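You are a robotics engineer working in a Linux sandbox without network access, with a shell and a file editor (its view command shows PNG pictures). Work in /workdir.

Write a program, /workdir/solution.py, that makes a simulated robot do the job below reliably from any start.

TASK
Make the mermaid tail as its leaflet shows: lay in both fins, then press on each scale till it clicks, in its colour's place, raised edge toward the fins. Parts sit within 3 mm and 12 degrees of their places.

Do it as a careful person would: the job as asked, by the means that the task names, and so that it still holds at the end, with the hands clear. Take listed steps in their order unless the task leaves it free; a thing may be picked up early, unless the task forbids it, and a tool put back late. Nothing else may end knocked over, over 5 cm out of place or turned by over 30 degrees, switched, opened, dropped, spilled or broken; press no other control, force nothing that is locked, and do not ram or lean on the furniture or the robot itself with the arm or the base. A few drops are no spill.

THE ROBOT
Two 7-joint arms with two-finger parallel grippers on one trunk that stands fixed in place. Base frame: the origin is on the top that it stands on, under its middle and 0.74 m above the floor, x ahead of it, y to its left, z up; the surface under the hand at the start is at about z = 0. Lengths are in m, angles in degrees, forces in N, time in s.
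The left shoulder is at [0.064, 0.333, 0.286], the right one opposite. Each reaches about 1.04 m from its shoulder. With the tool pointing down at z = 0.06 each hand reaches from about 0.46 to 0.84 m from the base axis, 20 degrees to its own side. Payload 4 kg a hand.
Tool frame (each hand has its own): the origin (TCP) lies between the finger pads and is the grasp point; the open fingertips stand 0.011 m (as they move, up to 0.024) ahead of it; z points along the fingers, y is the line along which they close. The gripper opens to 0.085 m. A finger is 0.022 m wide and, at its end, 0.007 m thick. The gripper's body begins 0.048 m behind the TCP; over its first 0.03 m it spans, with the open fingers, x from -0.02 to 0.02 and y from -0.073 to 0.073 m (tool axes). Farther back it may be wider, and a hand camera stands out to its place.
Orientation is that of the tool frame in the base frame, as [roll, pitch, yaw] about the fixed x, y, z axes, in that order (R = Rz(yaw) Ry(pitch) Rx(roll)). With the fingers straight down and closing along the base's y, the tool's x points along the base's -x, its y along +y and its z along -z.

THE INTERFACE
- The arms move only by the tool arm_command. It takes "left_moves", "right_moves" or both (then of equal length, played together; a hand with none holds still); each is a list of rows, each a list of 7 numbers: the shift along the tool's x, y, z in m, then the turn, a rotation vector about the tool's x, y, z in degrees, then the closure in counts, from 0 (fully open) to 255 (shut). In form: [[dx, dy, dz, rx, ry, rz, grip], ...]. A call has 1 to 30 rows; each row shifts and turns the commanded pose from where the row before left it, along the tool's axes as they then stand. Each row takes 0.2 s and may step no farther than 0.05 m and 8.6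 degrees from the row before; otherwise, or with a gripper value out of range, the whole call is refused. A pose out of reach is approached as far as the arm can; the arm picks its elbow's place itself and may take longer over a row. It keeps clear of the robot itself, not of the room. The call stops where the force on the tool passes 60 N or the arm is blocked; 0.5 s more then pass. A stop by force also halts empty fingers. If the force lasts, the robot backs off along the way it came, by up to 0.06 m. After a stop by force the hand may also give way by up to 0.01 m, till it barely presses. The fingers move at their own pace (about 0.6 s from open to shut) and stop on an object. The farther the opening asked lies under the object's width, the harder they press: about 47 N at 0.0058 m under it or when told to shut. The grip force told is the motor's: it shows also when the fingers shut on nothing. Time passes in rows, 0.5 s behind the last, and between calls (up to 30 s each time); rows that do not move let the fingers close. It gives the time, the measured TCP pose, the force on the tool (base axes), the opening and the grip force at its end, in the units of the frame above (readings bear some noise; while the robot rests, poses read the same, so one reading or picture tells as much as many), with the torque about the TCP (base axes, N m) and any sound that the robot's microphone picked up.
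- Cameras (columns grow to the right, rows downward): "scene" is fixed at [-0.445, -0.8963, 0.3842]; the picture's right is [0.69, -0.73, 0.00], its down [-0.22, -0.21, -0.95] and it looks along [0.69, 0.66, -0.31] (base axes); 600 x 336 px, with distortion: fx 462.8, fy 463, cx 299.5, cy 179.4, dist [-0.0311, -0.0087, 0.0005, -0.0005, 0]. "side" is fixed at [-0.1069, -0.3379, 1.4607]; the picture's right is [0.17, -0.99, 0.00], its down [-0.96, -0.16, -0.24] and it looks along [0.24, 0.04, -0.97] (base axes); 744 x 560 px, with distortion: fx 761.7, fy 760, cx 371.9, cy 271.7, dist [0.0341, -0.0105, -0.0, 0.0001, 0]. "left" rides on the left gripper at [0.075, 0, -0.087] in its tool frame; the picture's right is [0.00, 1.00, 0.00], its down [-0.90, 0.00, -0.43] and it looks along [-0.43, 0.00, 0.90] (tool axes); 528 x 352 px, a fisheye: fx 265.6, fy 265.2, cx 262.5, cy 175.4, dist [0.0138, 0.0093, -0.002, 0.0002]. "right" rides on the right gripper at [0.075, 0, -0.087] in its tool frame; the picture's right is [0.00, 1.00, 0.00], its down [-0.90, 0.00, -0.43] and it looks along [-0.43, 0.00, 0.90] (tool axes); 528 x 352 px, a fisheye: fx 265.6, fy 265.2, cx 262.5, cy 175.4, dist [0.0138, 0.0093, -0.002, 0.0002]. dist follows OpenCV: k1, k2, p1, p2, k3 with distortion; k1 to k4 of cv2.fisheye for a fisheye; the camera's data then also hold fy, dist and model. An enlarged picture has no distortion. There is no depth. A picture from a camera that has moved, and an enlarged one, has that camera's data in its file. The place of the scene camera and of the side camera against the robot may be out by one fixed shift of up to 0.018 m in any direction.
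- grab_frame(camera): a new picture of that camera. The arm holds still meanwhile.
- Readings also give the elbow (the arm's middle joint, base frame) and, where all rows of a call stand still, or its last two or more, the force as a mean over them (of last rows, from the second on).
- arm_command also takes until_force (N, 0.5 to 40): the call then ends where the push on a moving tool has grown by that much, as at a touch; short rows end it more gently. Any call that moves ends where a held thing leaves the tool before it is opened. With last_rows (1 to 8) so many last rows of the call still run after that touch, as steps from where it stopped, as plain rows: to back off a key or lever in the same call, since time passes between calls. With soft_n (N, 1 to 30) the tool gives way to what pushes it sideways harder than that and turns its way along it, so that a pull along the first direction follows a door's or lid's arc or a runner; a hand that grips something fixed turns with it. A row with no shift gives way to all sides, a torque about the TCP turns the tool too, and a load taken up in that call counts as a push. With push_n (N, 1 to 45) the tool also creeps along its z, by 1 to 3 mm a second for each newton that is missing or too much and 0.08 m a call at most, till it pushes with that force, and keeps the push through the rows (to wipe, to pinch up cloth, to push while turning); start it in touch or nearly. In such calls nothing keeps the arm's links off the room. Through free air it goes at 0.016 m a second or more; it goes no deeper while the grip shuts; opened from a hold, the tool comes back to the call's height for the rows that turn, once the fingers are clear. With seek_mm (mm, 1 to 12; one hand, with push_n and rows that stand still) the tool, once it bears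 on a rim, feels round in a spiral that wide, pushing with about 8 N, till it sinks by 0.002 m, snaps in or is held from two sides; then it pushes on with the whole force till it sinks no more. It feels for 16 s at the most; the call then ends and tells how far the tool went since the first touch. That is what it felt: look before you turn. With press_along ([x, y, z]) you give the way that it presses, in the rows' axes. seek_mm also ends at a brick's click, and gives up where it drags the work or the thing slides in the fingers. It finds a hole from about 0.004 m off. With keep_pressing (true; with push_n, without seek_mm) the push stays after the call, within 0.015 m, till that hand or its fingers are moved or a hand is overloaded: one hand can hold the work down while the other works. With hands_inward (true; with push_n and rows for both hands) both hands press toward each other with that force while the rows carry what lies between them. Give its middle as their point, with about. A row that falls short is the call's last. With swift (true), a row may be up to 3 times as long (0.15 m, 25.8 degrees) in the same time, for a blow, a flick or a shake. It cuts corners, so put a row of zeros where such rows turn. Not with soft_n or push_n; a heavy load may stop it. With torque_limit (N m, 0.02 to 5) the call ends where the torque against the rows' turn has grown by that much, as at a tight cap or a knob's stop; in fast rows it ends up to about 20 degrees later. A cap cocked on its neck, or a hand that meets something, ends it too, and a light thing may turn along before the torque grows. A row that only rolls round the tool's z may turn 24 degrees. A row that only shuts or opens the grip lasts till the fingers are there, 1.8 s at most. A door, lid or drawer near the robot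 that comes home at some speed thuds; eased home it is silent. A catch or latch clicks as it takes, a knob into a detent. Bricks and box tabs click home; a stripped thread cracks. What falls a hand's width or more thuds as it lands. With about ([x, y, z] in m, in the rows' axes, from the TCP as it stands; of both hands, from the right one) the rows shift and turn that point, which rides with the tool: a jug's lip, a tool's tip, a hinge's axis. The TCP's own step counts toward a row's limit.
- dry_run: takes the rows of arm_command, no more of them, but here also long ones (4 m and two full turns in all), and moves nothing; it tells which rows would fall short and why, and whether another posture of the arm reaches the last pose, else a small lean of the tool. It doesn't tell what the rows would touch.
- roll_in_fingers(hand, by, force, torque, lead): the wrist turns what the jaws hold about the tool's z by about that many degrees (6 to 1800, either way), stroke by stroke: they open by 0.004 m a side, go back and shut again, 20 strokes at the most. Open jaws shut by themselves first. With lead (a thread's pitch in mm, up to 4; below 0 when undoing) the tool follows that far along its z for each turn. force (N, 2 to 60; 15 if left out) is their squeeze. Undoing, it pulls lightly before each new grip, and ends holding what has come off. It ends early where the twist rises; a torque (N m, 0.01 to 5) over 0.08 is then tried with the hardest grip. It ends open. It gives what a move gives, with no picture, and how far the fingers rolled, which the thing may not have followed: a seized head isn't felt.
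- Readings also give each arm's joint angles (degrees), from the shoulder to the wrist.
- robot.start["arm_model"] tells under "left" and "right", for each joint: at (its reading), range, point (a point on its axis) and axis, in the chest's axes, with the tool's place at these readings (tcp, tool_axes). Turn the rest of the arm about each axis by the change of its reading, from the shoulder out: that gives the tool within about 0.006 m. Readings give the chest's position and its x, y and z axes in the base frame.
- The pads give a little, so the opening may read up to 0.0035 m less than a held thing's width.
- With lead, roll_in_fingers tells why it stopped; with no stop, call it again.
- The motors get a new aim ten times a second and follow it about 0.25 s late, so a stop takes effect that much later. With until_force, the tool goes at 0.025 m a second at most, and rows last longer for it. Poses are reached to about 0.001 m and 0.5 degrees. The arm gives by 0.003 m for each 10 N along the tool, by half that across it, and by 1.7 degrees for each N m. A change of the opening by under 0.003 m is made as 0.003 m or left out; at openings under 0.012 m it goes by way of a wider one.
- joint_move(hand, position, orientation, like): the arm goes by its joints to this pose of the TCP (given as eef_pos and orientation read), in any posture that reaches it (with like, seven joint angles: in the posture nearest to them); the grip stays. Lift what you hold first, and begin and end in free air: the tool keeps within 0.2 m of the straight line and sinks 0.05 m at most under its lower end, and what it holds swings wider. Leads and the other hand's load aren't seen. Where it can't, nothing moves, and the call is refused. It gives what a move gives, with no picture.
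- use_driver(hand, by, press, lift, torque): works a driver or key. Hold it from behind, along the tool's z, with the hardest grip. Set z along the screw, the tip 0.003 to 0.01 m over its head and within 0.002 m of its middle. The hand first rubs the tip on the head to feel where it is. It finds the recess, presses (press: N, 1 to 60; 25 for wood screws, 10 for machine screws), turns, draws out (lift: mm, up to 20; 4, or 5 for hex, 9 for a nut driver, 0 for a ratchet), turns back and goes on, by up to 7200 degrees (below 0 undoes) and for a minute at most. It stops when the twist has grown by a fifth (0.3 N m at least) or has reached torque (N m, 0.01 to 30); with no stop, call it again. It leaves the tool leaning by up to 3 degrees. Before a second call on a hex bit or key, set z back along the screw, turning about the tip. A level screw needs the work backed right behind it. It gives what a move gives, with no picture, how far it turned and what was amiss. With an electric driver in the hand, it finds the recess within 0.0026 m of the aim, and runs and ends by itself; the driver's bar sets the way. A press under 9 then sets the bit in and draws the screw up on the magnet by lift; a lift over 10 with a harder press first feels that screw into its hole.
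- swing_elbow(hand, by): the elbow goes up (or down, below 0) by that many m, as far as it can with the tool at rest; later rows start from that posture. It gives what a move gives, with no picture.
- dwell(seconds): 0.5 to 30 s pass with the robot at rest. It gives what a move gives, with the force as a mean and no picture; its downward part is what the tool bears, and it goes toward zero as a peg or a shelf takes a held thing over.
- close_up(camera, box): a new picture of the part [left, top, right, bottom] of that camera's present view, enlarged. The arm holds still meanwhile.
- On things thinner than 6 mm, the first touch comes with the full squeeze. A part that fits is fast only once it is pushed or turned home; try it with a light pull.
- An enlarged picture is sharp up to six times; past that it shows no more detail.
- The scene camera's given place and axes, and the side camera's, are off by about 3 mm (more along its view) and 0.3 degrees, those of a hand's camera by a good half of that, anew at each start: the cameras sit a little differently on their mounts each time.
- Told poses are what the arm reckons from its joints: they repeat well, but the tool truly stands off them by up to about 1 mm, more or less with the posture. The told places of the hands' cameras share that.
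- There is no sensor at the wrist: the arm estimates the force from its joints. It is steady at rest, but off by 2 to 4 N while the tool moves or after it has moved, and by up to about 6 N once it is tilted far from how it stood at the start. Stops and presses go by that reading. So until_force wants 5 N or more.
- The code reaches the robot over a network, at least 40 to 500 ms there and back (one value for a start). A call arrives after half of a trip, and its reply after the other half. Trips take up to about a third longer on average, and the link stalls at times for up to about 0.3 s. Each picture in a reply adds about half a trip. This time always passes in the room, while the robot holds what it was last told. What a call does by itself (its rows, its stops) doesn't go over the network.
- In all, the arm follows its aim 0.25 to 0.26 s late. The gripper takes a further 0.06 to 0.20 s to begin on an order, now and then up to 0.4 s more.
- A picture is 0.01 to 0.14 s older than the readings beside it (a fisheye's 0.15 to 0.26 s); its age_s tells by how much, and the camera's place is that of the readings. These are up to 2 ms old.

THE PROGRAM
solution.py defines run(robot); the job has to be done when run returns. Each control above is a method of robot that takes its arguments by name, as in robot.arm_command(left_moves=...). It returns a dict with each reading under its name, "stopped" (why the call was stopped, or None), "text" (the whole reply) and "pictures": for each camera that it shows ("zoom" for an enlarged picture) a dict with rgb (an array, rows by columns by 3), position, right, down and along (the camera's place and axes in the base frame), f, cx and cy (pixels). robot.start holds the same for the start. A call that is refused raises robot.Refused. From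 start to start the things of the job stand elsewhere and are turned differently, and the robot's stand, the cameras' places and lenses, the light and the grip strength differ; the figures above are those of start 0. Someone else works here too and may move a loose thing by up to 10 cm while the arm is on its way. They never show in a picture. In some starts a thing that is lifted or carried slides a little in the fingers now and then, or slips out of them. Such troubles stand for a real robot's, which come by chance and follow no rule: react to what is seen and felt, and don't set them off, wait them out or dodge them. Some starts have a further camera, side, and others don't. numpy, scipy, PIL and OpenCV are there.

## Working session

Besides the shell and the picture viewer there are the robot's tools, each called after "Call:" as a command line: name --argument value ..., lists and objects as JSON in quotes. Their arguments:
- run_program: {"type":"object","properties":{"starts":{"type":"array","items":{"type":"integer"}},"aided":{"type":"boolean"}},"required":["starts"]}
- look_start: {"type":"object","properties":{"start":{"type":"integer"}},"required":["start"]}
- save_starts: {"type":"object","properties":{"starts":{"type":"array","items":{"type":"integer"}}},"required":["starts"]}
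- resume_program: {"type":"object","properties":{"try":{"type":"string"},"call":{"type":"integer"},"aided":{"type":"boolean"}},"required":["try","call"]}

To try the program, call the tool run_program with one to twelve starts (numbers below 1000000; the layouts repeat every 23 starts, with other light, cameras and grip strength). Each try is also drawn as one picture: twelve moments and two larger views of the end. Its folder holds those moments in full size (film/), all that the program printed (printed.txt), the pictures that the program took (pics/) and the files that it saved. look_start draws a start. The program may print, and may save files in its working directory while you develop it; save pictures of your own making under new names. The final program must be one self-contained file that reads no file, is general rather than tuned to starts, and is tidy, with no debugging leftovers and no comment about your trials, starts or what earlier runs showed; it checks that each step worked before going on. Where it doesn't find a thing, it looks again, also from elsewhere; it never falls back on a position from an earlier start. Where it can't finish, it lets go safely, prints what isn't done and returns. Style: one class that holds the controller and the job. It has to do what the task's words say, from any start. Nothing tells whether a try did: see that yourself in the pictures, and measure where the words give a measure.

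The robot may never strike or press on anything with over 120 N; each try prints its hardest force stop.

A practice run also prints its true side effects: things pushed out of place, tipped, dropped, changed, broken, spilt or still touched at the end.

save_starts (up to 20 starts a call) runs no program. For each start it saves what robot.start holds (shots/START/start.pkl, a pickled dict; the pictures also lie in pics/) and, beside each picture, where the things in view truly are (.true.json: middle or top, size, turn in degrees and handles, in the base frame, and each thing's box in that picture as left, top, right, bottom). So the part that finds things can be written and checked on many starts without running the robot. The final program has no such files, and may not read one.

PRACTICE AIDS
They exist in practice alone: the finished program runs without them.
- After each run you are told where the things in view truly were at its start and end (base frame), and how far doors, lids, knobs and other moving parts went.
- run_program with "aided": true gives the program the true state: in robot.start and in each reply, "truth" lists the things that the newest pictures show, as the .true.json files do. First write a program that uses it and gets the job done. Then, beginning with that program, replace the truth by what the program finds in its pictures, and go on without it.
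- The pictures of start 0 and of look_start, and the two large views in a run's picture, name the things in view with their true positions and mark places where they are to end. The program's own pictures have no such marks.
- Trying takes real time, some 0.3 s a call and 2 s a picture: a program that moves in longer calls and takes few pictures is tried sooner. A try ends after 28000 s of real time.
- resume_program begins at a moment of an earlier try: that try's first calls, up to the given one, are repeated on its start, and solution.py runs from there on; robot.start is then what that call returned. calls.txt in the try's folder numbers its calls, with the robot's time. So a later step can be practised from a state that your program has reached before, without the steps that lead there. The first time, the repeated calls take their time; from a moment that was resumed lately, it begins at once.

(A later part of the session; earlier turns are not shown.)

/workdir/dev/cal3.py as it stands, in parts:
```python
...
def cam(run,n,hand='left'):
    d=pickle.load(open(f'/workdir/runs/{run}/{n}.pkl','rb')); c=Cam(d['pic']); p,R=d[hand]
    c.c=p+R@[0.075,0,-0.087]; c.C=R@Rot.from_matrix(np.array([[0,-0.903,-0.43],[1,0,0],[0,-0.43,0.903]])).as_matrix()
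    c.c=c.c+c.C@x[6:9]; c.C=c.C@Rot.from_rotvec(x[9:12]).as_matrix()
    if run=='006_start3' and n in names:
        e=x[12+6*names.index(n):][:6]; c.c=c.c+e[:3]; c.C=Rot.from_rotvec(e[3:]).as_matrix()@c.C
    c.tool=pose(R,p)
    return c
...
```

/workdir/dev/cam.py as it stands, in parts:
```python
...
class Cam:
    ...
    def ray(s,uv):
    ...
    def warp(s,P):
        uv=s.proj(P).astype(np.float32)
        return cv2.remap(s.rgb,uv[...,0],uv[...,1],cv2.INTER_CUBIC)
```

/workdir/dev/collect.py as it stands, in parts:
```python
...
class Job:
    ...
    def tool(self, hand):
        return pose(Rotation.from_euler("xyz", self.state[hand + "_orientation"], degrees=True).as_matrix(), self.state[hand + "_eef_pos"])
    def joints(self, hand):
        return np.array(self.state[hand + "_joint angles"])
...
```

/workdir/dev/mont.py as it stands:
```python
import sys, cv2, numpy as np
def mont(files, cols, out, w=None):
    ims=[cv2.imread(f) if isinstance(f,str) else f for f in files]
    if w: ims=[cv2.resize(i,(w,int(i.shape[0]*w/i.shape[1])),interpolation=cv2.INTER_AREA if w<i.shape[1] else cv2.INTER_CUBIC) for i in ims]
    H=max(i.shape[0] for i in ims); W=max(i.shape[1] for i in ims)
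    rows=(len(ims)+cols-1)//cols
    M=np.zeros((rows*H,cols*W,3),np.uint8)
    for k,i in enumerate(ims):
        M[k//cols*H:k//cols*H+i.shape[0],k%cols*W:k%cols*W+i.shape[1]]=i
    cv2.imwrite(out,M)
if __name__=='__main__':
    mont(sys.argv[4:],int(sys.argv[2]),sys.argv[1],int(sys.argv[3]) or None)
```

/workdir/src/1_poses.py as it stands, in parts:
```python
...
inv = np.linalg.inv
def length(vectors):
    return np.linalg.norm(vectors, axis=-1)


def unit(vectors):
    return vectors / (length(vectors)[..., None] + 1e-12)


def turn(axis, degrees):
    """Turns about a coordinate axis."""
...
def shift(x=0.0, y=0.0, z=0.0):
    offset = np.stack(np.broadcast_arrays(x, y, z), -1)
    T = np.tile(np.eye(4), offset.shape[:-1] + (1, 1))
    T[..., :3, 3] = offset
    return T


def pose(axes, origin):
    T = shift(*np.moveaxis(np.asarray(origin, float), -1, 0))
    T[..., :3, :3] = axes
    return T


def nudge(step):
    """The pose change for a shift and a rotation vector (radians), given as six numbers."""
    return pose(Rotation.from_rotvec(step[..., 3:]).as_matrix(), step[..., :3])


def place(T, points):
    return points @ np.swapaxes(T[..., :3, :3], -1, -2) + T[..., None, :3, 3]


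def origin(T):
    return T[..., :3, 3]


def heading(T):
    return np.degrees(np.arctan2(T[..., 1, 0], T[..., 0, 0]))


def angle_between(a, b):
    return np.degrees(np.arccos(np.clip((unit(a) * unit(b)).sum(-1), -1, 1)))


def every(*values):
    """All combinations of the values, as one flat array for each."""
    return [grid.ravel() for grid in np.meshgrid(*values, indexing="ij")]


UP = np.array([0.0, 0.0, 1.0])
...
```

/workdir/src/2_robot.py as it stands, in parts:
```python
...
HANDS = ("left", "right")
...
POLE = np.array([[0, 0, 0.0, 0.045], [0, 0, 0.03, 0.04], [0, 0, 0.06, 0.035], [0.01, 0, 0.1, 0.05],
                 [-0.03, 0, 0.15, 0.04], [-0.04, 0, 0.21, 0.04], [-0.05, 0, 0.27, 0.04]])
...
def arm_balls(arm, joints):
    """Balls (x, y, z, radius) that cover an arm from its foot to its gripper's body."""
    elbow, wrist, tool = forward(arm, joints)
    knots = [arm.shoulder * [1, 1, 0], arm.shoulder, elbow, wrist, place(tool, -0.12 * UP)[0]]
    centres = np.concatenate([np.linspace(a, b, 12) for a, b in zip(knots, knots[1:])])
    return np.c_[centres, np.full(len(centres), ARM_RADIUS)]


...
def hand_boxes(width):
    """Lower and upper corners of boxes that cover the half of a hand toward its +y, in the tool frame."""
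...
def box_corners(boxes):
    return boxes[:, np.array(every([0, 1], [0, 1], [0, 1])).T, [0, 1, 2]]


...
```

View /workdir/dev/m.png

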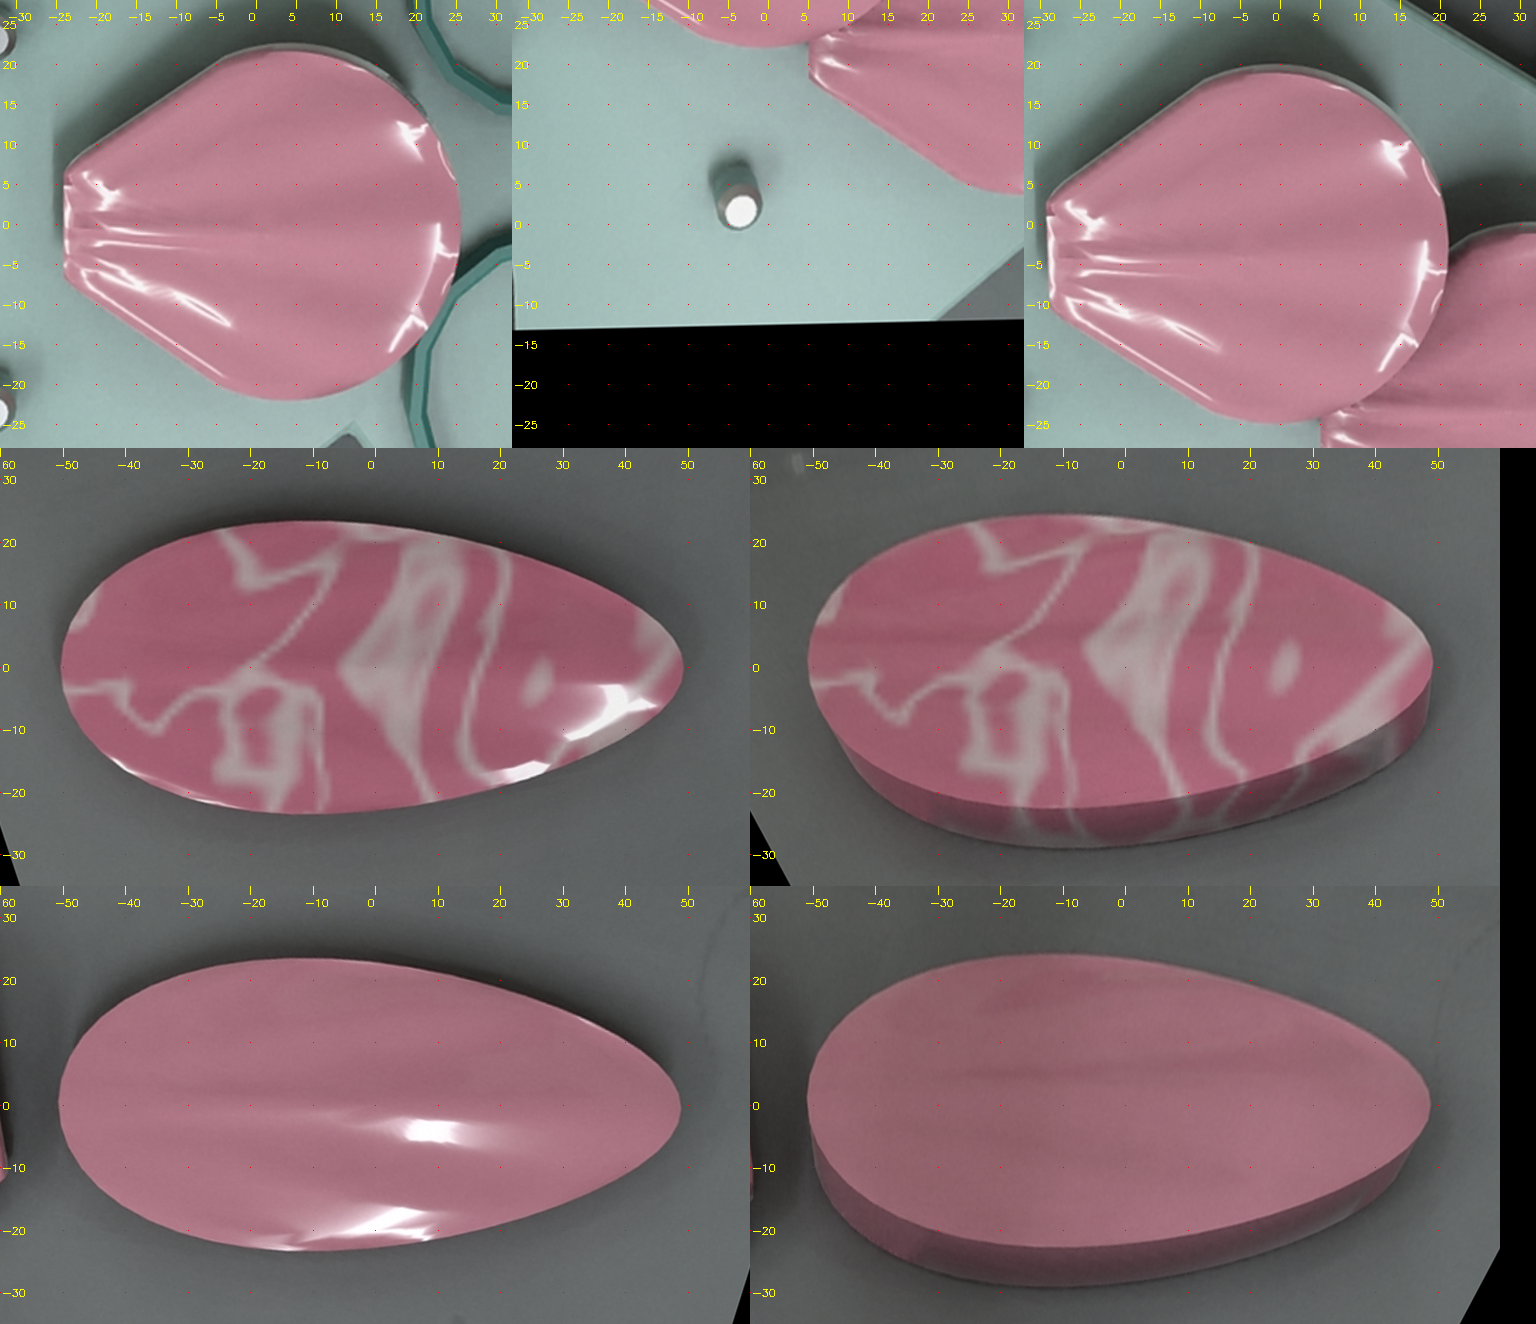

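```bash
cd /workdir; cat > src/3_parts.py <<'E'
# ------------------------------------------------------------------------------------ The parts


def slab(outline, top, bottom, count, straight=0.0):
    """A flat shape: evenly spaced points on the top edge of an anticlockwise outline, with their tangents.

    Sides shorter than `straight` only stand for rounded corners and get no points.
    """
    sides = np.roll(outline, -1, 0) - outline
    ends = np.cumsum(length(sides))
    along = (np.arange(count) + 0.5) / count * ends[-1]
    i = np.searchsorted(ends, along)
    rim = outline[i] + sides[i] - unit(sides[i]) * (ends[i] - along)[:, None]
    keep = length(sides[i]) > straight
    return Record(outline=outline, top=top, bottom=bottom, rim=np.c_[rim, np.full(count, top)][keep],
                  tangents=np.c_[unit(sides[i]), np.zeros(count)][keep])


def filling(outline, step):
    """Grid points inside an outline."""
    x, y = every(*(np.arange(low, high, step) for low, high in zip(outline.min(0), outline.max(0))))
    return np.array([p for p in zip(x, y) if cv2.pointPolygonTest(outline.astype(np.float32), p, False) > 0])


def level(points, z):
    return np.c_[points[:, :2], np.full(len(points), z)]


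def scale_outline(r=0.022, front=0.025, rear=-0.0248, half=0.0065):
    a = np.radians(np.linspace(-127, 127, 64))
    return np.r_[np.c_[front - r + r * np.cos(a), r * np.sin(a)], [[rear, half], [rear, -half]]]


def fin_outline(a=0.05, b=0.0229, k=0.24):
    t = np.radians(np.arange(0, 360, 3))
    return np.c_[a * np.cos(t), b * np.sin(t) * (1 - k * np.cos(t))]


def mirrored(half):
    return np.r_[half, half[-2::-1] * [1, -1]][::-1]


SCALE = slab(scale_outline(), 0.0025, -0.0025, 40)
FIN = slab(fin_outline(), 0.008, 0.0, 56)
FORM = slab(mirrored(np.array([[-162.0, 89], [-160, 95.5], [-153, 98.5], [-63, 100.2], [-50, 98], [-38, 92], [53, 34], [82, 79],
                               [89.5, 87], [101, 90.8], [149, 97.2], [157, 94.5], [157.8, 86], [128.8, 0]]) / 1000),
            0.014, 0.0, 240, straight=0.02)

E
cat > src/4_vision.py <<'E'
# ------------------------------------------------------------------------------------- Pictures

# Shades of each material against the table's grey: log red/green, log blue/green, log brightness.
SHADES = {
    "table": [(0, 0, -0.9), (0, 0, -0.6), (0, 0, -0.3), (0, 0, 0)],
    "white": [(0.04, -0.02, 0.36), (0.04, -0.02, 0.6)],
    "pink": [(0.34, 0.09, 0.25), (0.19, 0.05, 0.35), (0.45, 0.12, -0.1), (0.24, 0.07, -0.3)],
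    "purple": [(0.33, 0.36, 0.03), (0.17, 0.19, 0.3), (0.45, 0.5, -0.35), (0.2, 0.22, -0.4)],
    "teal": [(-0.13, -0.03, 0.3), (-0.16, -0.04, 0), (-0.3, -0.04, -0.3)],
    "wood": [(0.2, -0.36, 0.2), (0.16, -0.25, 0.3), (0.25, -0.45, -0.3)],
    "other": [(0.85, 0.9, -0.3), (1.2, 1.3, -0.6)],
}
MATERIALS = list(SHADES)


def tones(rgb):
    red, green, blue = np.moveaxis(np.log(rgb.astype(np.float32) + 6), -1, 0)
    return np.stack([red - green, blue - green, (red + green + blue) / 3], -1)


def project(view, points):
    seen = place(inv(view.camera), points)
    return seen[..., :2] / np.maximum(seen[..., 2:], 1e-3) * view.f + view.centre


def read(layer, pixels):
    """A layer's values at an array of pixel places; NaN outside it."""
    rows = pixels.reshape(len(pixels), -1, 2).astype(np.float32)
    values = cv2.remap(layer, rows, None, cv2.INTER_LINEAR, borderValue=(np.nan,) * 4)
    return values.reshape(pixels.shape[:-1] + layer.shape[2:])


def hide(view, points, margin=1):
    """Marks the convex hull of the points as unseen."""
    ahead = points[place(inv(view.camera), points)[:, 2] > 0.005]
    if len(ahead) > 2:
        hull = cv2.convexHull(np.clip(project(view, ahead), -2e4, 2e4).astype(np.int32))
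        cv2.fillConvexPoly(view.hidden, hull, 1)
        cv2.polylines(view.hidden, [hull], True, 1, 2 * margin + 1)


def classify(view, grey):
    """Gives the view its colour contrasts and, for each material, how likely each pixel shows it."""
    tone = tones(cv2.GaussianBlur(view.rgb, (0, 0), 0.8)) - grey.astype(np.float32)
    neutral = length(tone[..., :2]) < 0.1
    light = np.where(neutral & (view.hidden == 0), tone[..., 2], 0)
    shrink = 15 * view.distance / (0.11 * view.f)
    small = cv2.resize(np.clip(light * 100 + 128, 0, 255).astype(np.uint8), None, fx=shrink, fy=shrink, interpolation=cv2.INTER_AREA)
    view.glare = (cv2.resize(cv2.medianBlur(small, 15), light.shape[::-1]).astype(np.float32) - 128) / 100
    tone[..., 2] -= view.glare * neutral
    weights = np.array([22, 22, 8], np.float32)
    far = np.array([np.min([(((tone - np.float32(shade)) * weights) ** 2).sum(-1) for shade in shades], 0) for shades in SHADES.values()])
    odds = np.exp((far.min(0) - far) / 2)
    view.likely = dict(zip(MATERIALS, odds / odds.sum(0)))
    mix = np.array([[1, 1, 1], [5, -5, 0], [0, -5, 5]], np.float32) / 3
    view.contrast = cv2.GaussianBlur(view.rgb.astype(np.float32), (0, 0), 0.5) @ mix.T / np.float32(np.exp(grey[2]))


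def layers(view, material):
    stack = np.dstack([view.contrast, view.likely[material]])
    stack[view.hidden > 0] = np.nan
    return stack


def find_edges(shape, poses, view, stack, reach):
    """Searches across each rim point's edge. Gives the directions searched, the offsets found and their strengths.

    Where the shape's side is in sight, its top and bottom edges are matched together.
    """
    sight = place(inv(poses), origin(view.camera)[None]) - shape.rim
    across = unit(np.cross(shape.tangents, sight))
    side_seen = (np.cross(shape.tangents, UP) * sight).sum(-1, keepdims=True) > 0
    steps = np.arange(-8, 9, dtype=np.float32) / 6
    strength, likely = 0, []
    for points in (shape.rim, shape.rim - side_seen * (shape.top - shape.bottom) * UP):
        middle, end = (project(view, place(poses, points + across * k)).astype(np.float32)[..., None, :] for k in (0, reach))
        profile = read(stack, middle + (end - middle) * steps[:, None])
        change = profile[..., 3:-1, :3] - profile[..., 1:-3, :3]
        change = np.sqrt(np.einsum("...k,...k", change, change))
        strength = strength + change / (change + 0.2) / 2
        likely.append(profile[..., 3])
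    inside, outside = (likely[0][..., :-4] + likely[0][..., 1:-3]) / 2, (likely[1][..., 4:] + likely[1][..., 3:-1]) / 2
    merit = strength * (0.3 + 0.7 * inside) * (1 - 0.6 * outside) * (1 - 0.25 * steps[2:-2] ** 2)
    seen = np.isfinite(merit[..., 4:9]).all(-1)
    merit = np.nan_to_num(merit)
    best = merit[..., 1:-1].argmax(-1)[..., None] + 1
    before, peak, after = (np.take_along_axis(merit, best + k, -1)[..., 0] for k in (-1, 0, 1))
    between = np.clip((after - before) / (2 * (2 * peak - before - after).clip(1e-6)), -1, 1)
    offsets = (best[..., 0] - 6 + between) * reach / 6
    return across, offsets, np.where(seen, peak, np.nan)


def fit(shape, poses, views, material, reaches, spread):
    """Fits a shape to its edges in the views from each of the poses.

    `spread` tells how far off the poses may be, in their own axes (three shifts, three turns in radians).
    """
    stacks = [layers(view, material) for view in views]
    rim = np.tile(shape.rim, (len(views), 1))
    prior, drift = 1 / np.asarray(spread) ** 2, np.zeros((len(poses), 6))
    for reach in reaches:
        found = [find_edges(shape, poses, view, stack, reach) for view, stack in zip(views, stacks)]
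        across, offsets, strength = (np.concatenate(part, 1) for part in zip(*found))
        slopes = np.concatenate([across, np.cross(rim, across)], -1)
        trust = np.minimum(np.nan_to_num(strength) / 0.3, 1) ** 2 / (0.3 * reach) ** 2
        misses = offsets
        for tolerance in (1.0, 0.5, 0.25, 0.2):
            weighted = np.swapaxes(slopes, 1, 2) * (trust / (1 + (misses / (tolerance * reach)) ** 2))[:, None]
            step = np.linalg.solve(weighted @ slopes + np.diag(prior), weighted @ offsets[..., None] - (prior * drift)[..., None])
            misses = offsets - (slopes @ step)[..., 0]
        poses, drift = poses @ nudge(step[..., 0]), drift + step[..., 0]
    seen = np.isfinite(strength)
    support = np.minimum(np.nan_to_num(strength) / 0.1, 1) / (1 + (misses / (0.4 * reach)) ** 4)
    return Record(poses=poses, support=support.sum(1) / np.maximum(seen.sum(1), 1), seen=seen.mean(1),
                  across=across, misses=misses, strength=strength)

E
cat > dev/lib.py <<'E'
import sys,pickle,glob
sys.path.insert(0,'/workdir/dev')
exec(''.join(open(f).read() for f in sorted(glob.glob('/workdir/src/[1-4]*.py'))))
from mont import mont
np.set_printoptions(precision=2,suppress=True,linewidth=170)
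def hide_robot(view, arms, joints, hand, tool, width=0.085):
    for corners in box_corners(hand_boxes(width)[:4]):
        for side in (1,-1): hide(view, place(tool, corners*[1,side,1]), 3)
    cube=np.array(every([-1,1],[-1,1],[-1,1])).T*0.8
    balls=np.r_[POLE, arm_balls(arms[hand],joints[hand])[:30], arm_balls(arms[HANDS[hand=='left']],joints[HANDS[hand=='left']])]
    for b in balls: hide(view, b[:3]+cube*b[3])
def mkview(d,v,mount=None,grey=None):
    p=v['pic']; M=(mount or d['mount'])[v['hand']]
    view=Record(rgb=p['rgb'],camera=v['tool']@M,f=p['f'],centre=np.array([p['cx'],p['cy']]),hidden=np.zeros(p['rgb'].shape[:2],np.uint8),tool=v['tool'],hand=v['hand'])
    view.distance=length(origin(view.camera)-v['point'])
    hide_robot(view,d['arms'],v['joints'],v['hand'],v['tool'])
    if grey is not None: classify(view,grey[v['hand']])
    return view
def greys(d):
    g={}
    for h in HANDS:
        out=[]
        for v in d['views']:
            if v['tag']=='survey' and v['hand']==h:
                view=mkview(d,v); x,y=every(np.arange(0.05,0.5,0.005),v['point'][1]+np.arange(-0.25,0.25,0.005))
                t=tones(view.rgb); t[view.hidden>0]=np.nan
                s=read(t,project(view,np.c_[x,y,0*x].reshape(90,-1,3))).reshape(-1,3); out.append(s[length(s[:,:2])<0.13])
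        g[h]=np.median(np.concatenate(out),0)
    return g
COL=dict(table=(90,90,90),white=(255,255,255),pink=(150,120,255),purple=(200,0,150),teal=(200,220,100),wood=(60,160,220),other=(0,0,255))
def labels(view):
    im=sum(view.likely[m][...,None]*np.array(COL[m]) for m in MATERIALS); im[view.hidden>0]*=0.3
    return im.astype(np.uint8)
def draw(view,items,im=None):
    im=view.rgb[:,:,::-1].copy() if im is None else im
    for shape,T,txt in items:
        uv=project(view,place(T,level(shape.outline,shape.top)))
        cv2.polylines(im,[(np.clip(uv,-3e3,3e3)*16).astype(np.int32)],True,(0,255,0),1,cv2.LINE_AA,4)
        if txt: cv2.putText(im,txt,tuple(int(x) for x in np.clip(project(view,origin(T)[None])[0],-999,999)-[25,0]),0,0.6,(0,0,0),2)
    return im
def calibrate(views,form,mount):
    for reach in (0.008,0.004,0.003,0.003):
        obs=[]
        for v in views:
            v.camera=v.tool@mount
            r=fit(FORM,form[None],[v],'teal',[reach]*2,[0.004]*3+[0.01]*3)
            ok=(np.nan_to_num(r.strength[0])>0.1)&(np.abs(r.misses[0])<0.4*reach)
            T=inv(v.camera)@r.poses[0]
            obs.append((v.tool,FORM.rim[ok],r.across[0][ok]@T[:3,:3].T,place(T,FORM.rim[ok]+r.across[0][ok]*r.misses[0][ok,None])))
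        def res(x):
            F=form@shift(x[0],x[1])@turn('z',x[2]); M=mount@nudge(x[3:])
            return np.concatenate([((place(inv(t@M)@F,p)-q)*n).sum(-1) for t,p,n,q in obs])*1000
        s=least_squares(res,np.zeros(9),loss='soft_l1',f_scale=0.4,x_scale='jac'); x=s.x
        form=form@shift(x[0],x[1])@turn('z',x[2]); mount=mount@nudge(x[3:])
    for v in views: v.camera=v.tool@mount
    return form,mount,np.sqrt(np.mean(s.fun**2)),len(s.fun)
E
cat > dev/t5.py <<'E'
from lib import *
d=pickle.load(open('/workdir/runs/014_start1/data.pkl','rb')); g=greys(d); print(g)
ft=[t for t in d['things'] if 'form' in t['name']][0]; F0=shift(*ft['centre'][:2])@turn('z',ft['yaw'])
ims=[]; mount={}
for h in HANDS:
    views=[mkview(d,v,None,g) for v in d['views'] if v['tag']=='form' and v['hand']==h]
    t=time.time(); F,M,rms,n=calibrate(views,F0,d['mount'][h]); mount[h]=M
    print(h,origin(F)*1000,heading(F),origin(inv(d['mount'][h])@M)*1000,Rotation.from_matrix((inv(d['mount'][h])@M)[:3,:3]).as_rotvec(degrees=True),origin(M)*1000,rms,n,time.time()-t)
    for v in views:
        r=fit(FORM,F[None],[v],'teal',[0.003]*3,[0.002]*3+[0.002]*3); print('  ',origin(inv(F)@r.poses[0])*1000,r.support,r.seen,np.nanmedian(r.misses[np.isfinite(r.strength)])*1000,np.nanmedian(r.strength))
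    ims+=[draw(v,[(FORM,F,'')]) for v in views[:2]]+[labels(v) for v in views[:2]]
pickle.dump(mount,open('/workdir/runs/014_start1/mount.pkl','wb'))
mont(ims,4,'/workdir/dev/m.png',420)
E
python3 dev/t5.py
```

```text
{'left': array([-0.04,  0.02,  5.12], dtype=float32), 'right': array([-0.05,  0.03,  4.97], dtype=float32)}
left [ 255.45 -254.31    0.  ] -89.94541352447662 [-0.86 -1.   -2.29] [-0.04  0.29 -0.07] [ 76.89  -1.66 -90.03] 0.3823579304232505 660 0.13091683387756348
   [-0.18  0.31  0.23] [0.94] [0.92] -0.018696602900886494 0.4454348
   [ 0.19 -0.28 -0.54] [0.98] [0.91] -0.05471646868716565 0.46925318
   [-0.02 -0.34  0.18] [0.94] [0.97] -0.04820065576769219 0.38281107
   [-0.32  0.29  0.34] [0.92] [0.63] -0.03375702495497987 0.39144307
right [ 254.72 -255.35    0.  ] -90.72156037152132 [-0.09  1.83  2.24] [ 0.01 -0.06  0.5 ] [ 73.09   0.47 -86.66] 0.38824900395041284 748 0.11506867408752441
   [-0.26  0.01  0.05] [0.98] [1.] -0.056590460892847895 0.49292943
   [ 0.33  0.04 -0.17] [0.98] [0.89] -0.015144933935434203 0.41122514
   [0.19 0.09 0.38] [0.96] [0.97] -0.028531888526671274 0.4048251
   [-0.22 -0.17  0.28] [0.99] [0.85] -0.005227878430756661 0.4470116
```

View /workdir/dev/m.png

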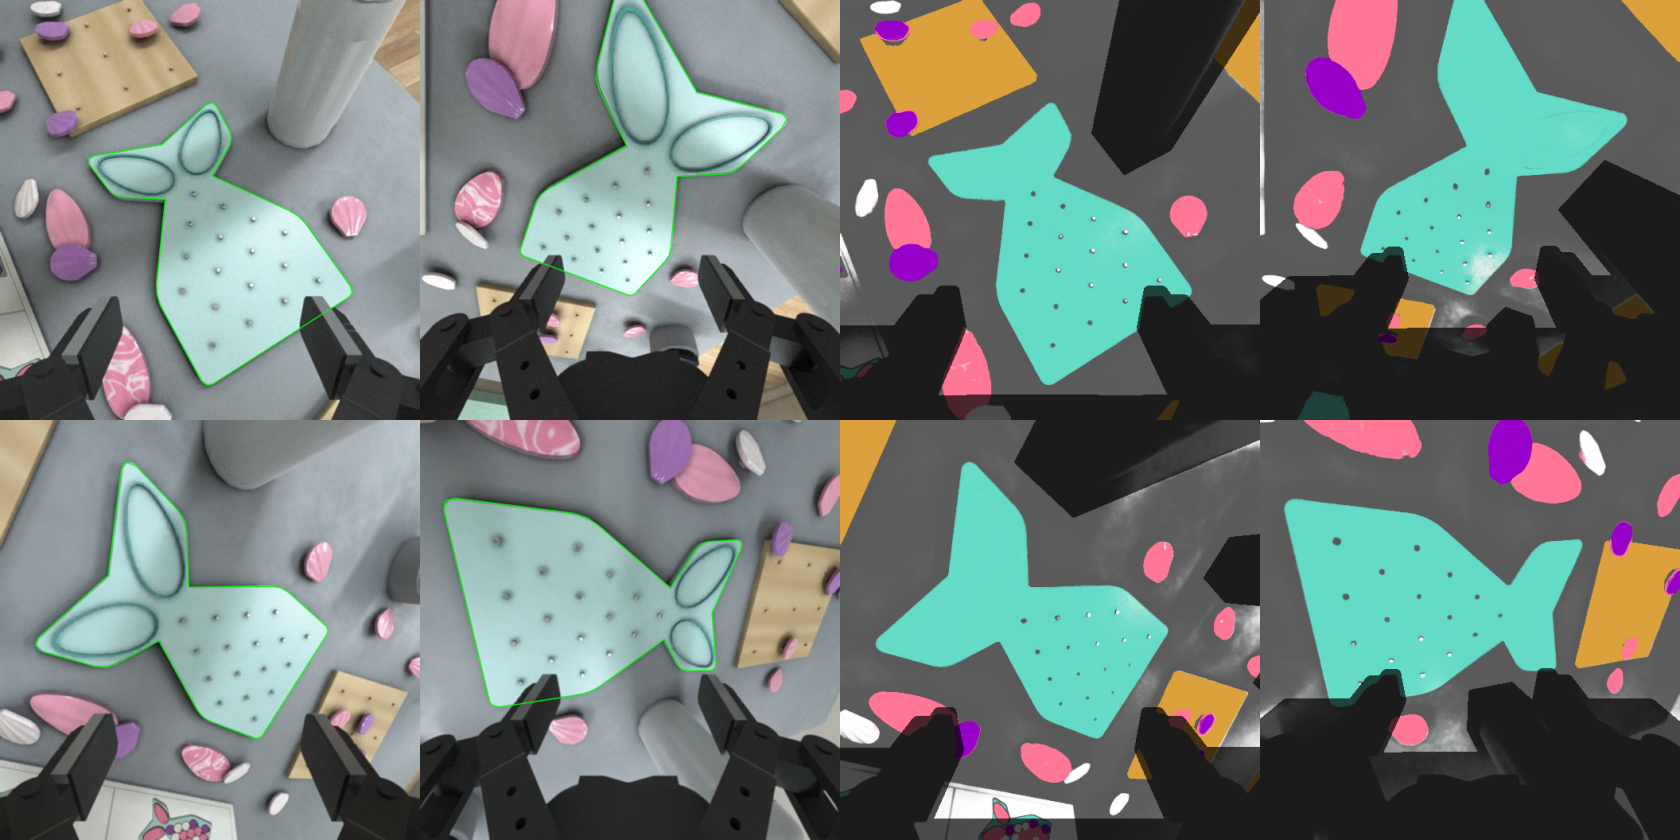

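```bash
cd /workdir; cat >> src/3_parts.py <<'E'
UPRIGHT = shift(-0.001, 0, 0.0111) @ turn("y", -14)  # a scale's plate over the foot of its hub
KINDS = {"fin": (FIN, "pink"), "pink": (SCALE, "pink"), "purple": (SCALE, "purple"), "white": (SCALE, "white")}


def hull_points(shape, T):
    return place(T, np.r_[level(shape.outline, shape.top), level(shape.outline, shape.bottom)])

E
cat >> src/4_vision.py <<'E'

FREE = [0.02] * 3 + [0.6] * 3


def shows(views, material, points):
    """For each view, how likely it shows the material at the points; NaN where it does not see them."""
    return np.array([read(np.where(view.hidden > 0, np.float32(np.nan), view.likely[material]), project(view, points)) for view in views])


def mean_seen(values, axis):
    seen = np.isfinite(values)
    return np.where(seen, values, 0).sum(axis) / np.maximum(seen.sum(axis), 1e-6)


def judge(kind, poses, views, reaches):
    """Fits a kind of part from each pose. Gives the poses and their scores, best first, without doubles."""
    shape, material = KINDS[kind]
    result = fit(shape, poses, views, material, reaches, FREE)
    poses = result.poses
    inner = np.concatenate([shape.rim[::2] * [k, k, 1] for k in (0.85, 0.65, 0.35)])
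    filled = mean_seen(shows(views, material, place(poses, inner)), (0, 2))
    lowest = hull_points(shape, poses)[..., 2].min(-1)
    scores = result.support * np.minimum(filled / 0.8, 1) * np.minimum(0.4 + result.seen, 1) * (result.seen > 0.25)
    scores *= (lowest > -0.004) & (lowest < 0.045) & (poses[:, 2, 2] > 0.2)
    marks = place(poses, shape.rim[::10])
    kept = []
    for i in np.argsort(-scores):
        if not kept or length(marks[kept] - marks[i]).max(-1).min() > 0.004:
            kept.append(i)
    return poses[kept], scores[kept]


def guesses(kind, views, centre, radius, tipped):
    """Poses from which to search for a kind of part, wherever its colour shows within the radius."""
    shape, material = KINDS[kind]
    x, y = np.meshgrid(*[np.arange(-radius, radius, 0.002)] * 2)
    grid = np.stack([x + centre[0], y + centre[1], np.full_like(x, 0.016)], -1)
    cover = cv2.GaussianBlur(mean_seen(shows(views, material, grid), 0), (0, 0), 2 if tipped else 3.5) * (np.hypot(x, y) < radius)
    seeds = []
    while cover.max() > (0.6 if tipped else 0.7) and len(seeds) < 25:
        seeds.append(grid.reshape(-1, 3)[cover.argmax()])
        cover[length(grid - seeds[-1]) < (0.016 if shape is FIN else 0.011)] = 0
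    if shape is FIN:
        rests = shift(z=-0.014)[None]
    elif tipped:
        rests = turn("z", np.arange(0, 360, 72)) @ turn("y", 38) @ turn("z", -np.arange(0, 360, 72))
    else:
        rests = turn("y", -14)[None]
    seed, yaw, rest = every(range(len(seeds)), np.arange(0, 360, 36), range(len(rests)))
    return shift(*np.array(seeds)[seed].T) @ turn("z", yaw) @ rests[rest] if seeds else np.zeros((0, 4, 4))


def find_parts(views, centre, radius):
    """The fins and scales within the radius, clearest first. Each one found is hidden in the views."""
    parts = []
    for tipped in (False, True):
        hopes = {}
        for kind in KINDS:
            poses = guesses(kind, views, centre, radius, tipped)
            if len(poses):
                poses = judge(kind, poses, views, [0.009, 0.007, 0.005])[0]
                hopes[kind] = judge(kind, poses[:20 + len(poses) // 5], views, [0.005, 0.004, 0.003, 0.002])[0][:25]
        while hopes:
            judged = {kind: judge(kind, poses, views, [0.002]) for kind, poses in hopes.items()}
            kind = max(judged, key=lambda name: judged[name][1][0])
            if judged[kind][1][0] < (0.6 if tipped else 0.8):
                break
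            T, score = (values[0] for values in judge(kind, judged[kind][0][:1], views, [0.002, 0.0015]))
            parts.append(Record(kind=kind, pose=T, score=score))
            for view in views:
                hide(view, hull_points(KINDS[kind][0], T), 2)
            hopes = {kind: poses[scores > 0.3] for kind, (poses, scores) in judged.items() if scores[0] > 0.3}
    return parts

E
cat > dev/t6.py <<'E'
from lib import *
run=sys.argv[1]
d=pickle.load(open(run+'/data.pkl','rb')); g=greys(d); mount=pickle.load(open(run+'/mount.pkl','rb'))
pv=[v for v in d['views'] if v['tag']=='part']; ims=[]
for a,b in zip(pv[::2],pv[1::2]):
    t=time.time(); views=[mkview(d,v,mount,g) for v in (a,b)]; t1=time.time()-t
    parts=find_parts(views,a['point'],0.08); t=time.time()-t
    tr=min(d['things'],key=lambda t:length(np.array(t['centre'][:2])-a['point'][:2]))
    out=''
    if parts:
        p=min(parts,key=lambda p:length(origin(p.pose)-tr['centre'])); B=p.pose@(inv(UPRIGHT) if p.kind!='fin' else np.eye(4))
        out=f"{p.kind} {p.score:.2f} d {(origin(p.pose)-tr['centre'])*1000} z {B[2,3]*1000:.1f} yaw {(heading(B)-tr['yaw']+180)%360-180:.1f} tilt {angle_between(B[:3,2],UP):.1f}"
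    print(tr['name'][:9],tr['tilt'],out,[(p.kind,round(float(p.score),2)) for p in parts][:6],f'{t1:.1f} {t:.1f}s')
    ims+=[draw(v,[(KINDS[p.kind][0],p.pose,f'{p.score:.2f}') for p in parts]) for v in views]
mont(ims,8,'/workdir/dev/m.png',220)
E
python3 dev/t6.py runs/014_start1
```

```text
pink tail 0 pink 0.83 d [1.   0.01 1.24] z 0.1 yaw 1.1 tilt 1.6 [('pink', 0.83)] 0.4 0.6s
pink tail 0 pink 0.92 d [ 0.38 -0.01  1.27] z 12.2 yaw -0.2 tilt 0.3 [('pink', 0.92), ('purple', 0.92)] 0.4 0.7s
purple ta 0 purple 0.87 d [ 1.19 -0.66  0.54] z 11.5 yaw -0.8 tilt 1.4 [('pink', 0.89), ('purple', 0.86), ('purple', 0.87)] 0.4 0.8s
purple ta 0 purple 0.86 d [ 0.42 -0.42  0.24] z 11.1 yaw 0.1 tilt 1.4 [('purple', 0.87), ('purple', 0.86)] 0.4 0.6s
pink tail 0 pink 0.91 d [0.93 0.15 0.97] z -0.1 yaw -0.6 tilt 0.7 [('pink', 0.91)] 0.4 0.6s
white tai 0 white 0.92 d [-0.67  0.62  1.36] z 0.3 yaw -1.9 tilt 1.1 [('white', 0.92), ('purple', 0.86)] 0.4 0.6s
pink tail 0 pink 0.89 d [-0.84 -0.27  1.37] z 0.3 yaw -0.3 tilt 0.6 [('pink', 0.9), ('pink', 0.89)] 0.4 0.7s
pink tail 0 pink 0.96 d [-0.41 -0.07  0.96] z 11.9 yaw -1.2 tilt 0.4 [('pink', 0.96), ('pink', 0.93)] 0.4 0.7s
pink tail 0 pink 0.97 d [-0.24 -1.22  1.78] z 0.7 yaw -0.3 tilt 0.9 [('pink', 0.97)] 0.4 0.6s
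purple ta 0 purple 0.90 d [ 0.06 -0.44  0.92] z 11.8 yaw -1.0 tilt 0.8 [('purple', 0.9)] 0.4 0.5s
white tai 36 white 0.92 d [ 0.42 -1.13  1.51] z 4.4 yaw -0.5 tilt 38.3 [('white', 0.92), ('fin', 0.85), ('white', 0.6)] 0.4 1.4s
tail fin 0 fin 0.97 d [ 0.28 -1.88 -3.28] z 1.7 yaw -0.9 tilt 0.4 [('white', 0.97), ('purple', 0.94), ('fin', 0.97)] 0.4 1.0s
purple ta 6 purple 0.96 d [-0.16 -0.65  1.83] z 0.7 yaw -0.4 tilt 6.2 [('purple', 0.96), ('fin', 0.92)] 0.4 1.1s
pink tail 0 pink 0.93 d [ 0.67 -0.58  2.36] z 1.3 yaw 0.8 tilt 1.0 [('pink', 0.93)] 0.4 0.6s
tail fin 0 fin 0.93 d [ 0.01 -0.92 -3.27] z 1.7 yaw -1.0 tilt 0.8 [('white', 0.94), ('fin', 0.93), ('white', 0.57), ('white', 0.52), ('white', 0.53)] 0.4 1.2s
```

View /workdir/dev/m.png

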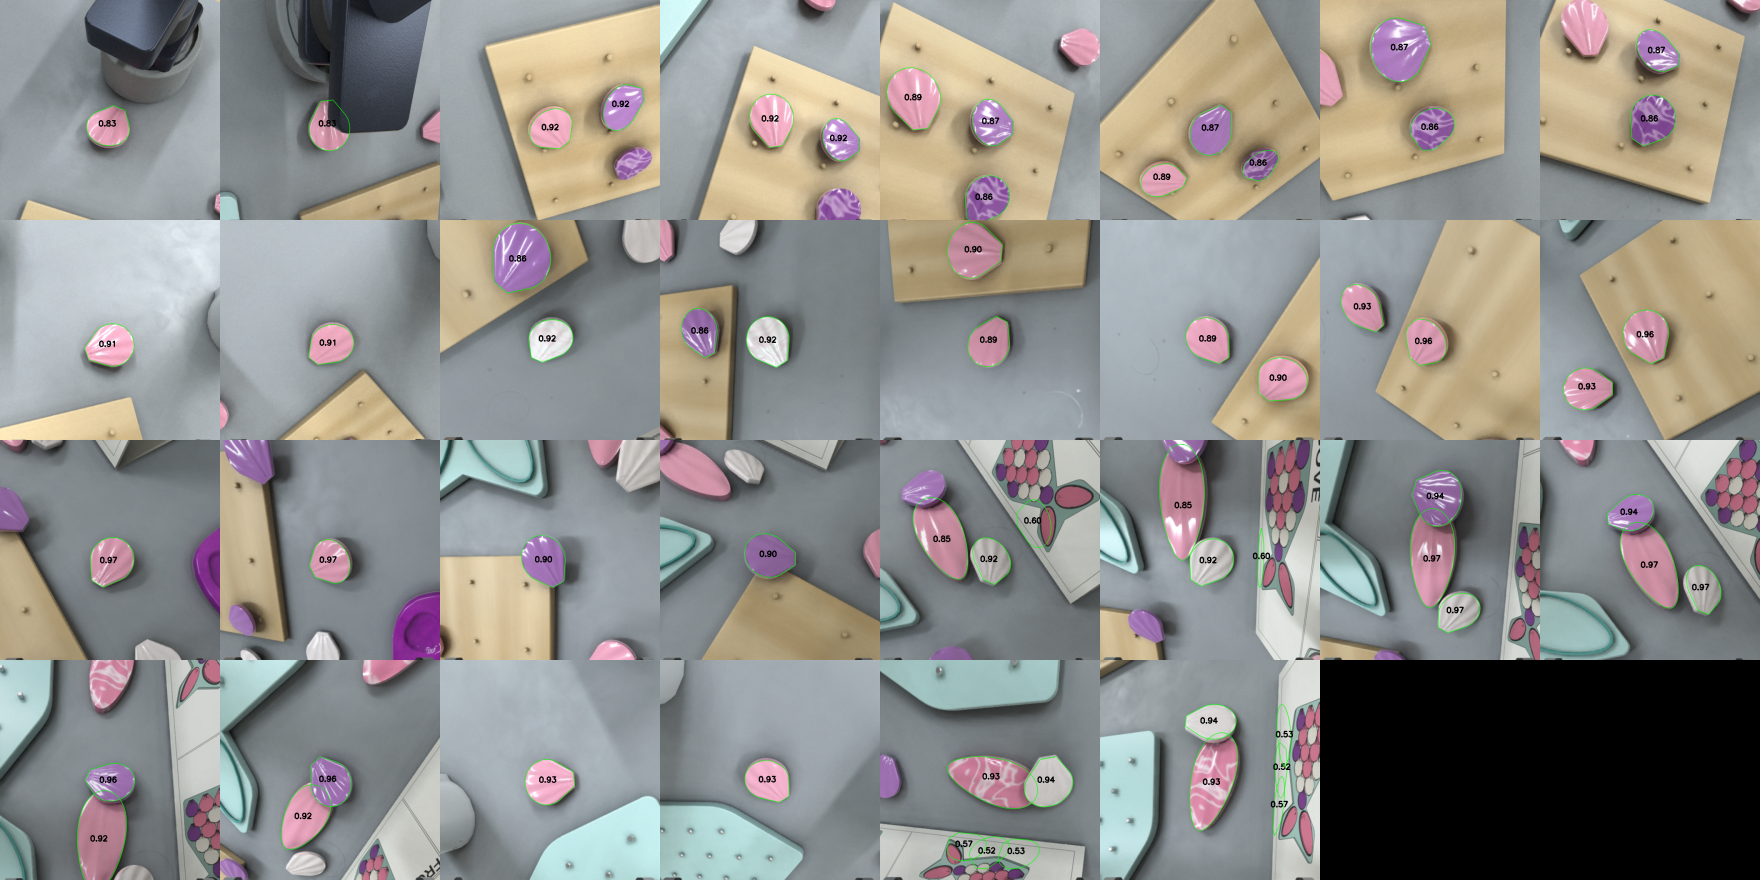

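```bash
cd /workdir; cat > dev/t7.py <<'E'
from lib import *
from cal3 import cam,F as F3,ortho,grid,names
# rings: centre line and height from the calibrated views of start 3
def ringres(x,side,n):
    c=cam('006_start3',n); t=np.radians(np.arange(0,360,6)); 
    o=fin_outline()[::2]; nrm=unit(np.roll(o,-1,0)-np.roll(o,1,0))[:,::-1]*[1,-1]
    T=F3@shift(x[0],side*x[1])@turn('z',side*x[2])
    s=np.arange(-0.004,0.0091,0.0001)
    P=np.concatenate([o[:,None]+nrm[:,None]*s[:,None],np.full((len(o),len(s),1),x[3])],-1)
    im=c.warp(place(T,P)).astype(np.float32); ch=np.log(im[...,1]+4)-np.log(im[...,0]+4)
    ch=ch-np.median(ch[:,:15],1)[:,None]; w=np.clip(ch/(ch.max(1,keepdims=True)+1e-6)-0.4,0,0.2)
    ok=(ch.max(1)>0.2)&(im.min((1,2))>5)
    cen=(w*s).sum(1)/(w.sum(1)+1e-9)
    m=place(T,np.c_[nrm,0*t])-origin(T); ray=place(T,level(o,x[3]))-c.c
    return cen[ok],(w>0.1).sum(1)[ok]*0.0001,nrm[ok],o[ok],((m*ray).sum(-1)/ray[:,2])[ok]
for side in (1,-1):
    x=np.array([0.104,0.049,42,0.016])
    for it in range(4):
        R=[np.concatenate(a) for a in zip(*[ringres(x,side,n) for n in names])]; cen,wd,nrm,o,par=R
        A=np.c_[nrm,o[:,0]*nrm[:,1]-o[:,1]*nrm[:,0],-par,np.ones(len(o))]
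        d=np.linalg.lstsq(A,cen,rcond=None)[0]
        Rz=turn('z',side*x[2])[:2,:2]; x[:2]+=(Rz@d[:2])*[1,side]; x[2]+=side*np.degrees(d[2]); x[3]+=d[3]
    k=np.linalg.lstsq(np.c_[np.ones(len(o)),np.abs(par)],wd,rcond=None)[0]
    print(side,x*[1000,1000,1,1000],'centre offset',d[4]*1000,'rms',np.std(cen-A@d)*1000,'width,height',k*1000)
d=pickle.load(open('/workdir/runs/014_start1/data.pkl','rb')); g=greys(d); mount=pickle.load(open('/workdir/runs/014_start1/mount.pkl','rb'))
def orth(view,T,xr,yr,z,res):
    X,Y=np.meshgrid(np.arange(xr[0],xr[1],res),np.arange(yr[1],yr[0],-res))
    uv=project(view,place(T,np.stack([X,Y,X*0+z],-1))); im=view.rgb.astype(np.float32); im[view.hidden>0]=np.nan
    return read(im,uv)[:,:,::-1]
ims=[]
import warnings; warnings.simplefilter('ignore')
for ids,c in (((14,15,16,17,18,19),(0.27,0.085)),((26,27,28,29,30,31,32,33,34,35,36,37),(0.28,-0.53))):
    xr,yr=(c[0]-0.13,c[0]+0.13),(c[1]-0.13,c[1]+0.13)
    m=np.nan_to_num(np.nanmedian([orth(mkview(d,d['views'][i],mount),np.eye(4),xr,yr,0.012,0.0004) for i in ids],0)).astype(np.uint8)
    ims.append(grid(np.ascontiguousarray(m),xr,yr,0.0004,0.02))
xr,yr=(-0.08,0.12),(-0.1,0.16)
ims.append(grid(np.ascontiguousarray(np.nan_to_num(read(d['views'][13]['pic']['rgb'].astype(np.float32),project(mkview(d,d['views'][13],mount),np.stack([*np.meshgrid(np.arange(xr[0],xr[1],0.0004),np.arange(yr[1],yr[0],-0.0004)),np.full((650,500),0.1)],-1))))[:,:,::-1].astype(np.uint8)),xr,yr,0.0004,0.02))
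mont(ims,3,'/workdir/dev/m.png')
# outline residuals
pv=[v for v in d['views'] if v['tag']=='part']; acc={'s':[],'f':[]}
for a,b in zip(pv[::2],pv[1::2]):
    parts=find_parts([mkview(d,v,mount,g) for v in (a,b)],a['point'],0.03)
    for p in parts[:1]:
        for v in (a,b):
            sh,mat=KINDS[p.kind]
            r=fit(sh,p.pose[None],[mkview(d,v,mount,g)],mat,[0.0015]*2,[0.002,0.002,0.0003,0.003,0.003,0.05])
            acc['f' if p.kind=='fin' else 's'].append(np.where(r.strength[0]>0.1,r.misses[0],np.nan))
for k,v in acc.items(): print(k,len(v),np.nanmedian(v,0)*1000)
print(SCALE.rim[[0,10,20,27,28,29,30,33,34,35,39],:2].T*1000)
E
cd dev; python3 t7.py
```

```text
1 [104.89  49.89  42.05  15.55] centre offset 1.839225842073644 rms 0.3497747396867788 width,height [2.87 0.7 ]
-1 [104.9   49.8   42.16  15.37] centre offset 1.813612359679255 rms 0.3951816546562936 width,height [2.76 0.6 ]
s 26 [-0.42 -0.1  -0.01  0.   -0.   -0.05 -0.01  0.02  0.03  0.02 -0.02  0.    0.02  0.01  0.02  0.01  0.02  0.05  0.02 -0.01 -0.02  0.    0.02 -0.01 -0.03 -0.25 -0.39 -0.17
 -0.03  0.14  0.29 -0.    0.11  0.15  0.2   0.22  0.14  0.02 -0.11 -0.31]
f 4 [-0.63 -0.26 -0.08  0.08  0.07  0.18  0.16  0.2   0.18  0.24  0.19  0.14  0.13  0.18  0.07  0.14  0.09  0.03  0.05  0.01  0.04  0.    0.07  0.21  0.1  -0.01 -0.36   nan
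   nan -1.14   nan  0.02  0.17  0.08  0.    0.03  0.16  0.08 -0.01  0.14  0.08  0.13  0.14  0.11  0.09  0.18  0.23  0.24  0.25  0.22  0.25  0.01 -0.05  0.05 -0.05 -0.35]
[[ -8.72  22.7   10.75 -13.12 -16.05 -18.97 -21.9  -24.8  -24.8  -23.41 -11.7 ]
 [-18.61  -9.79  20.58  15.38  13.16  10.93   8.71  -0.89  -4.57  -7.55 -16.46]]
```

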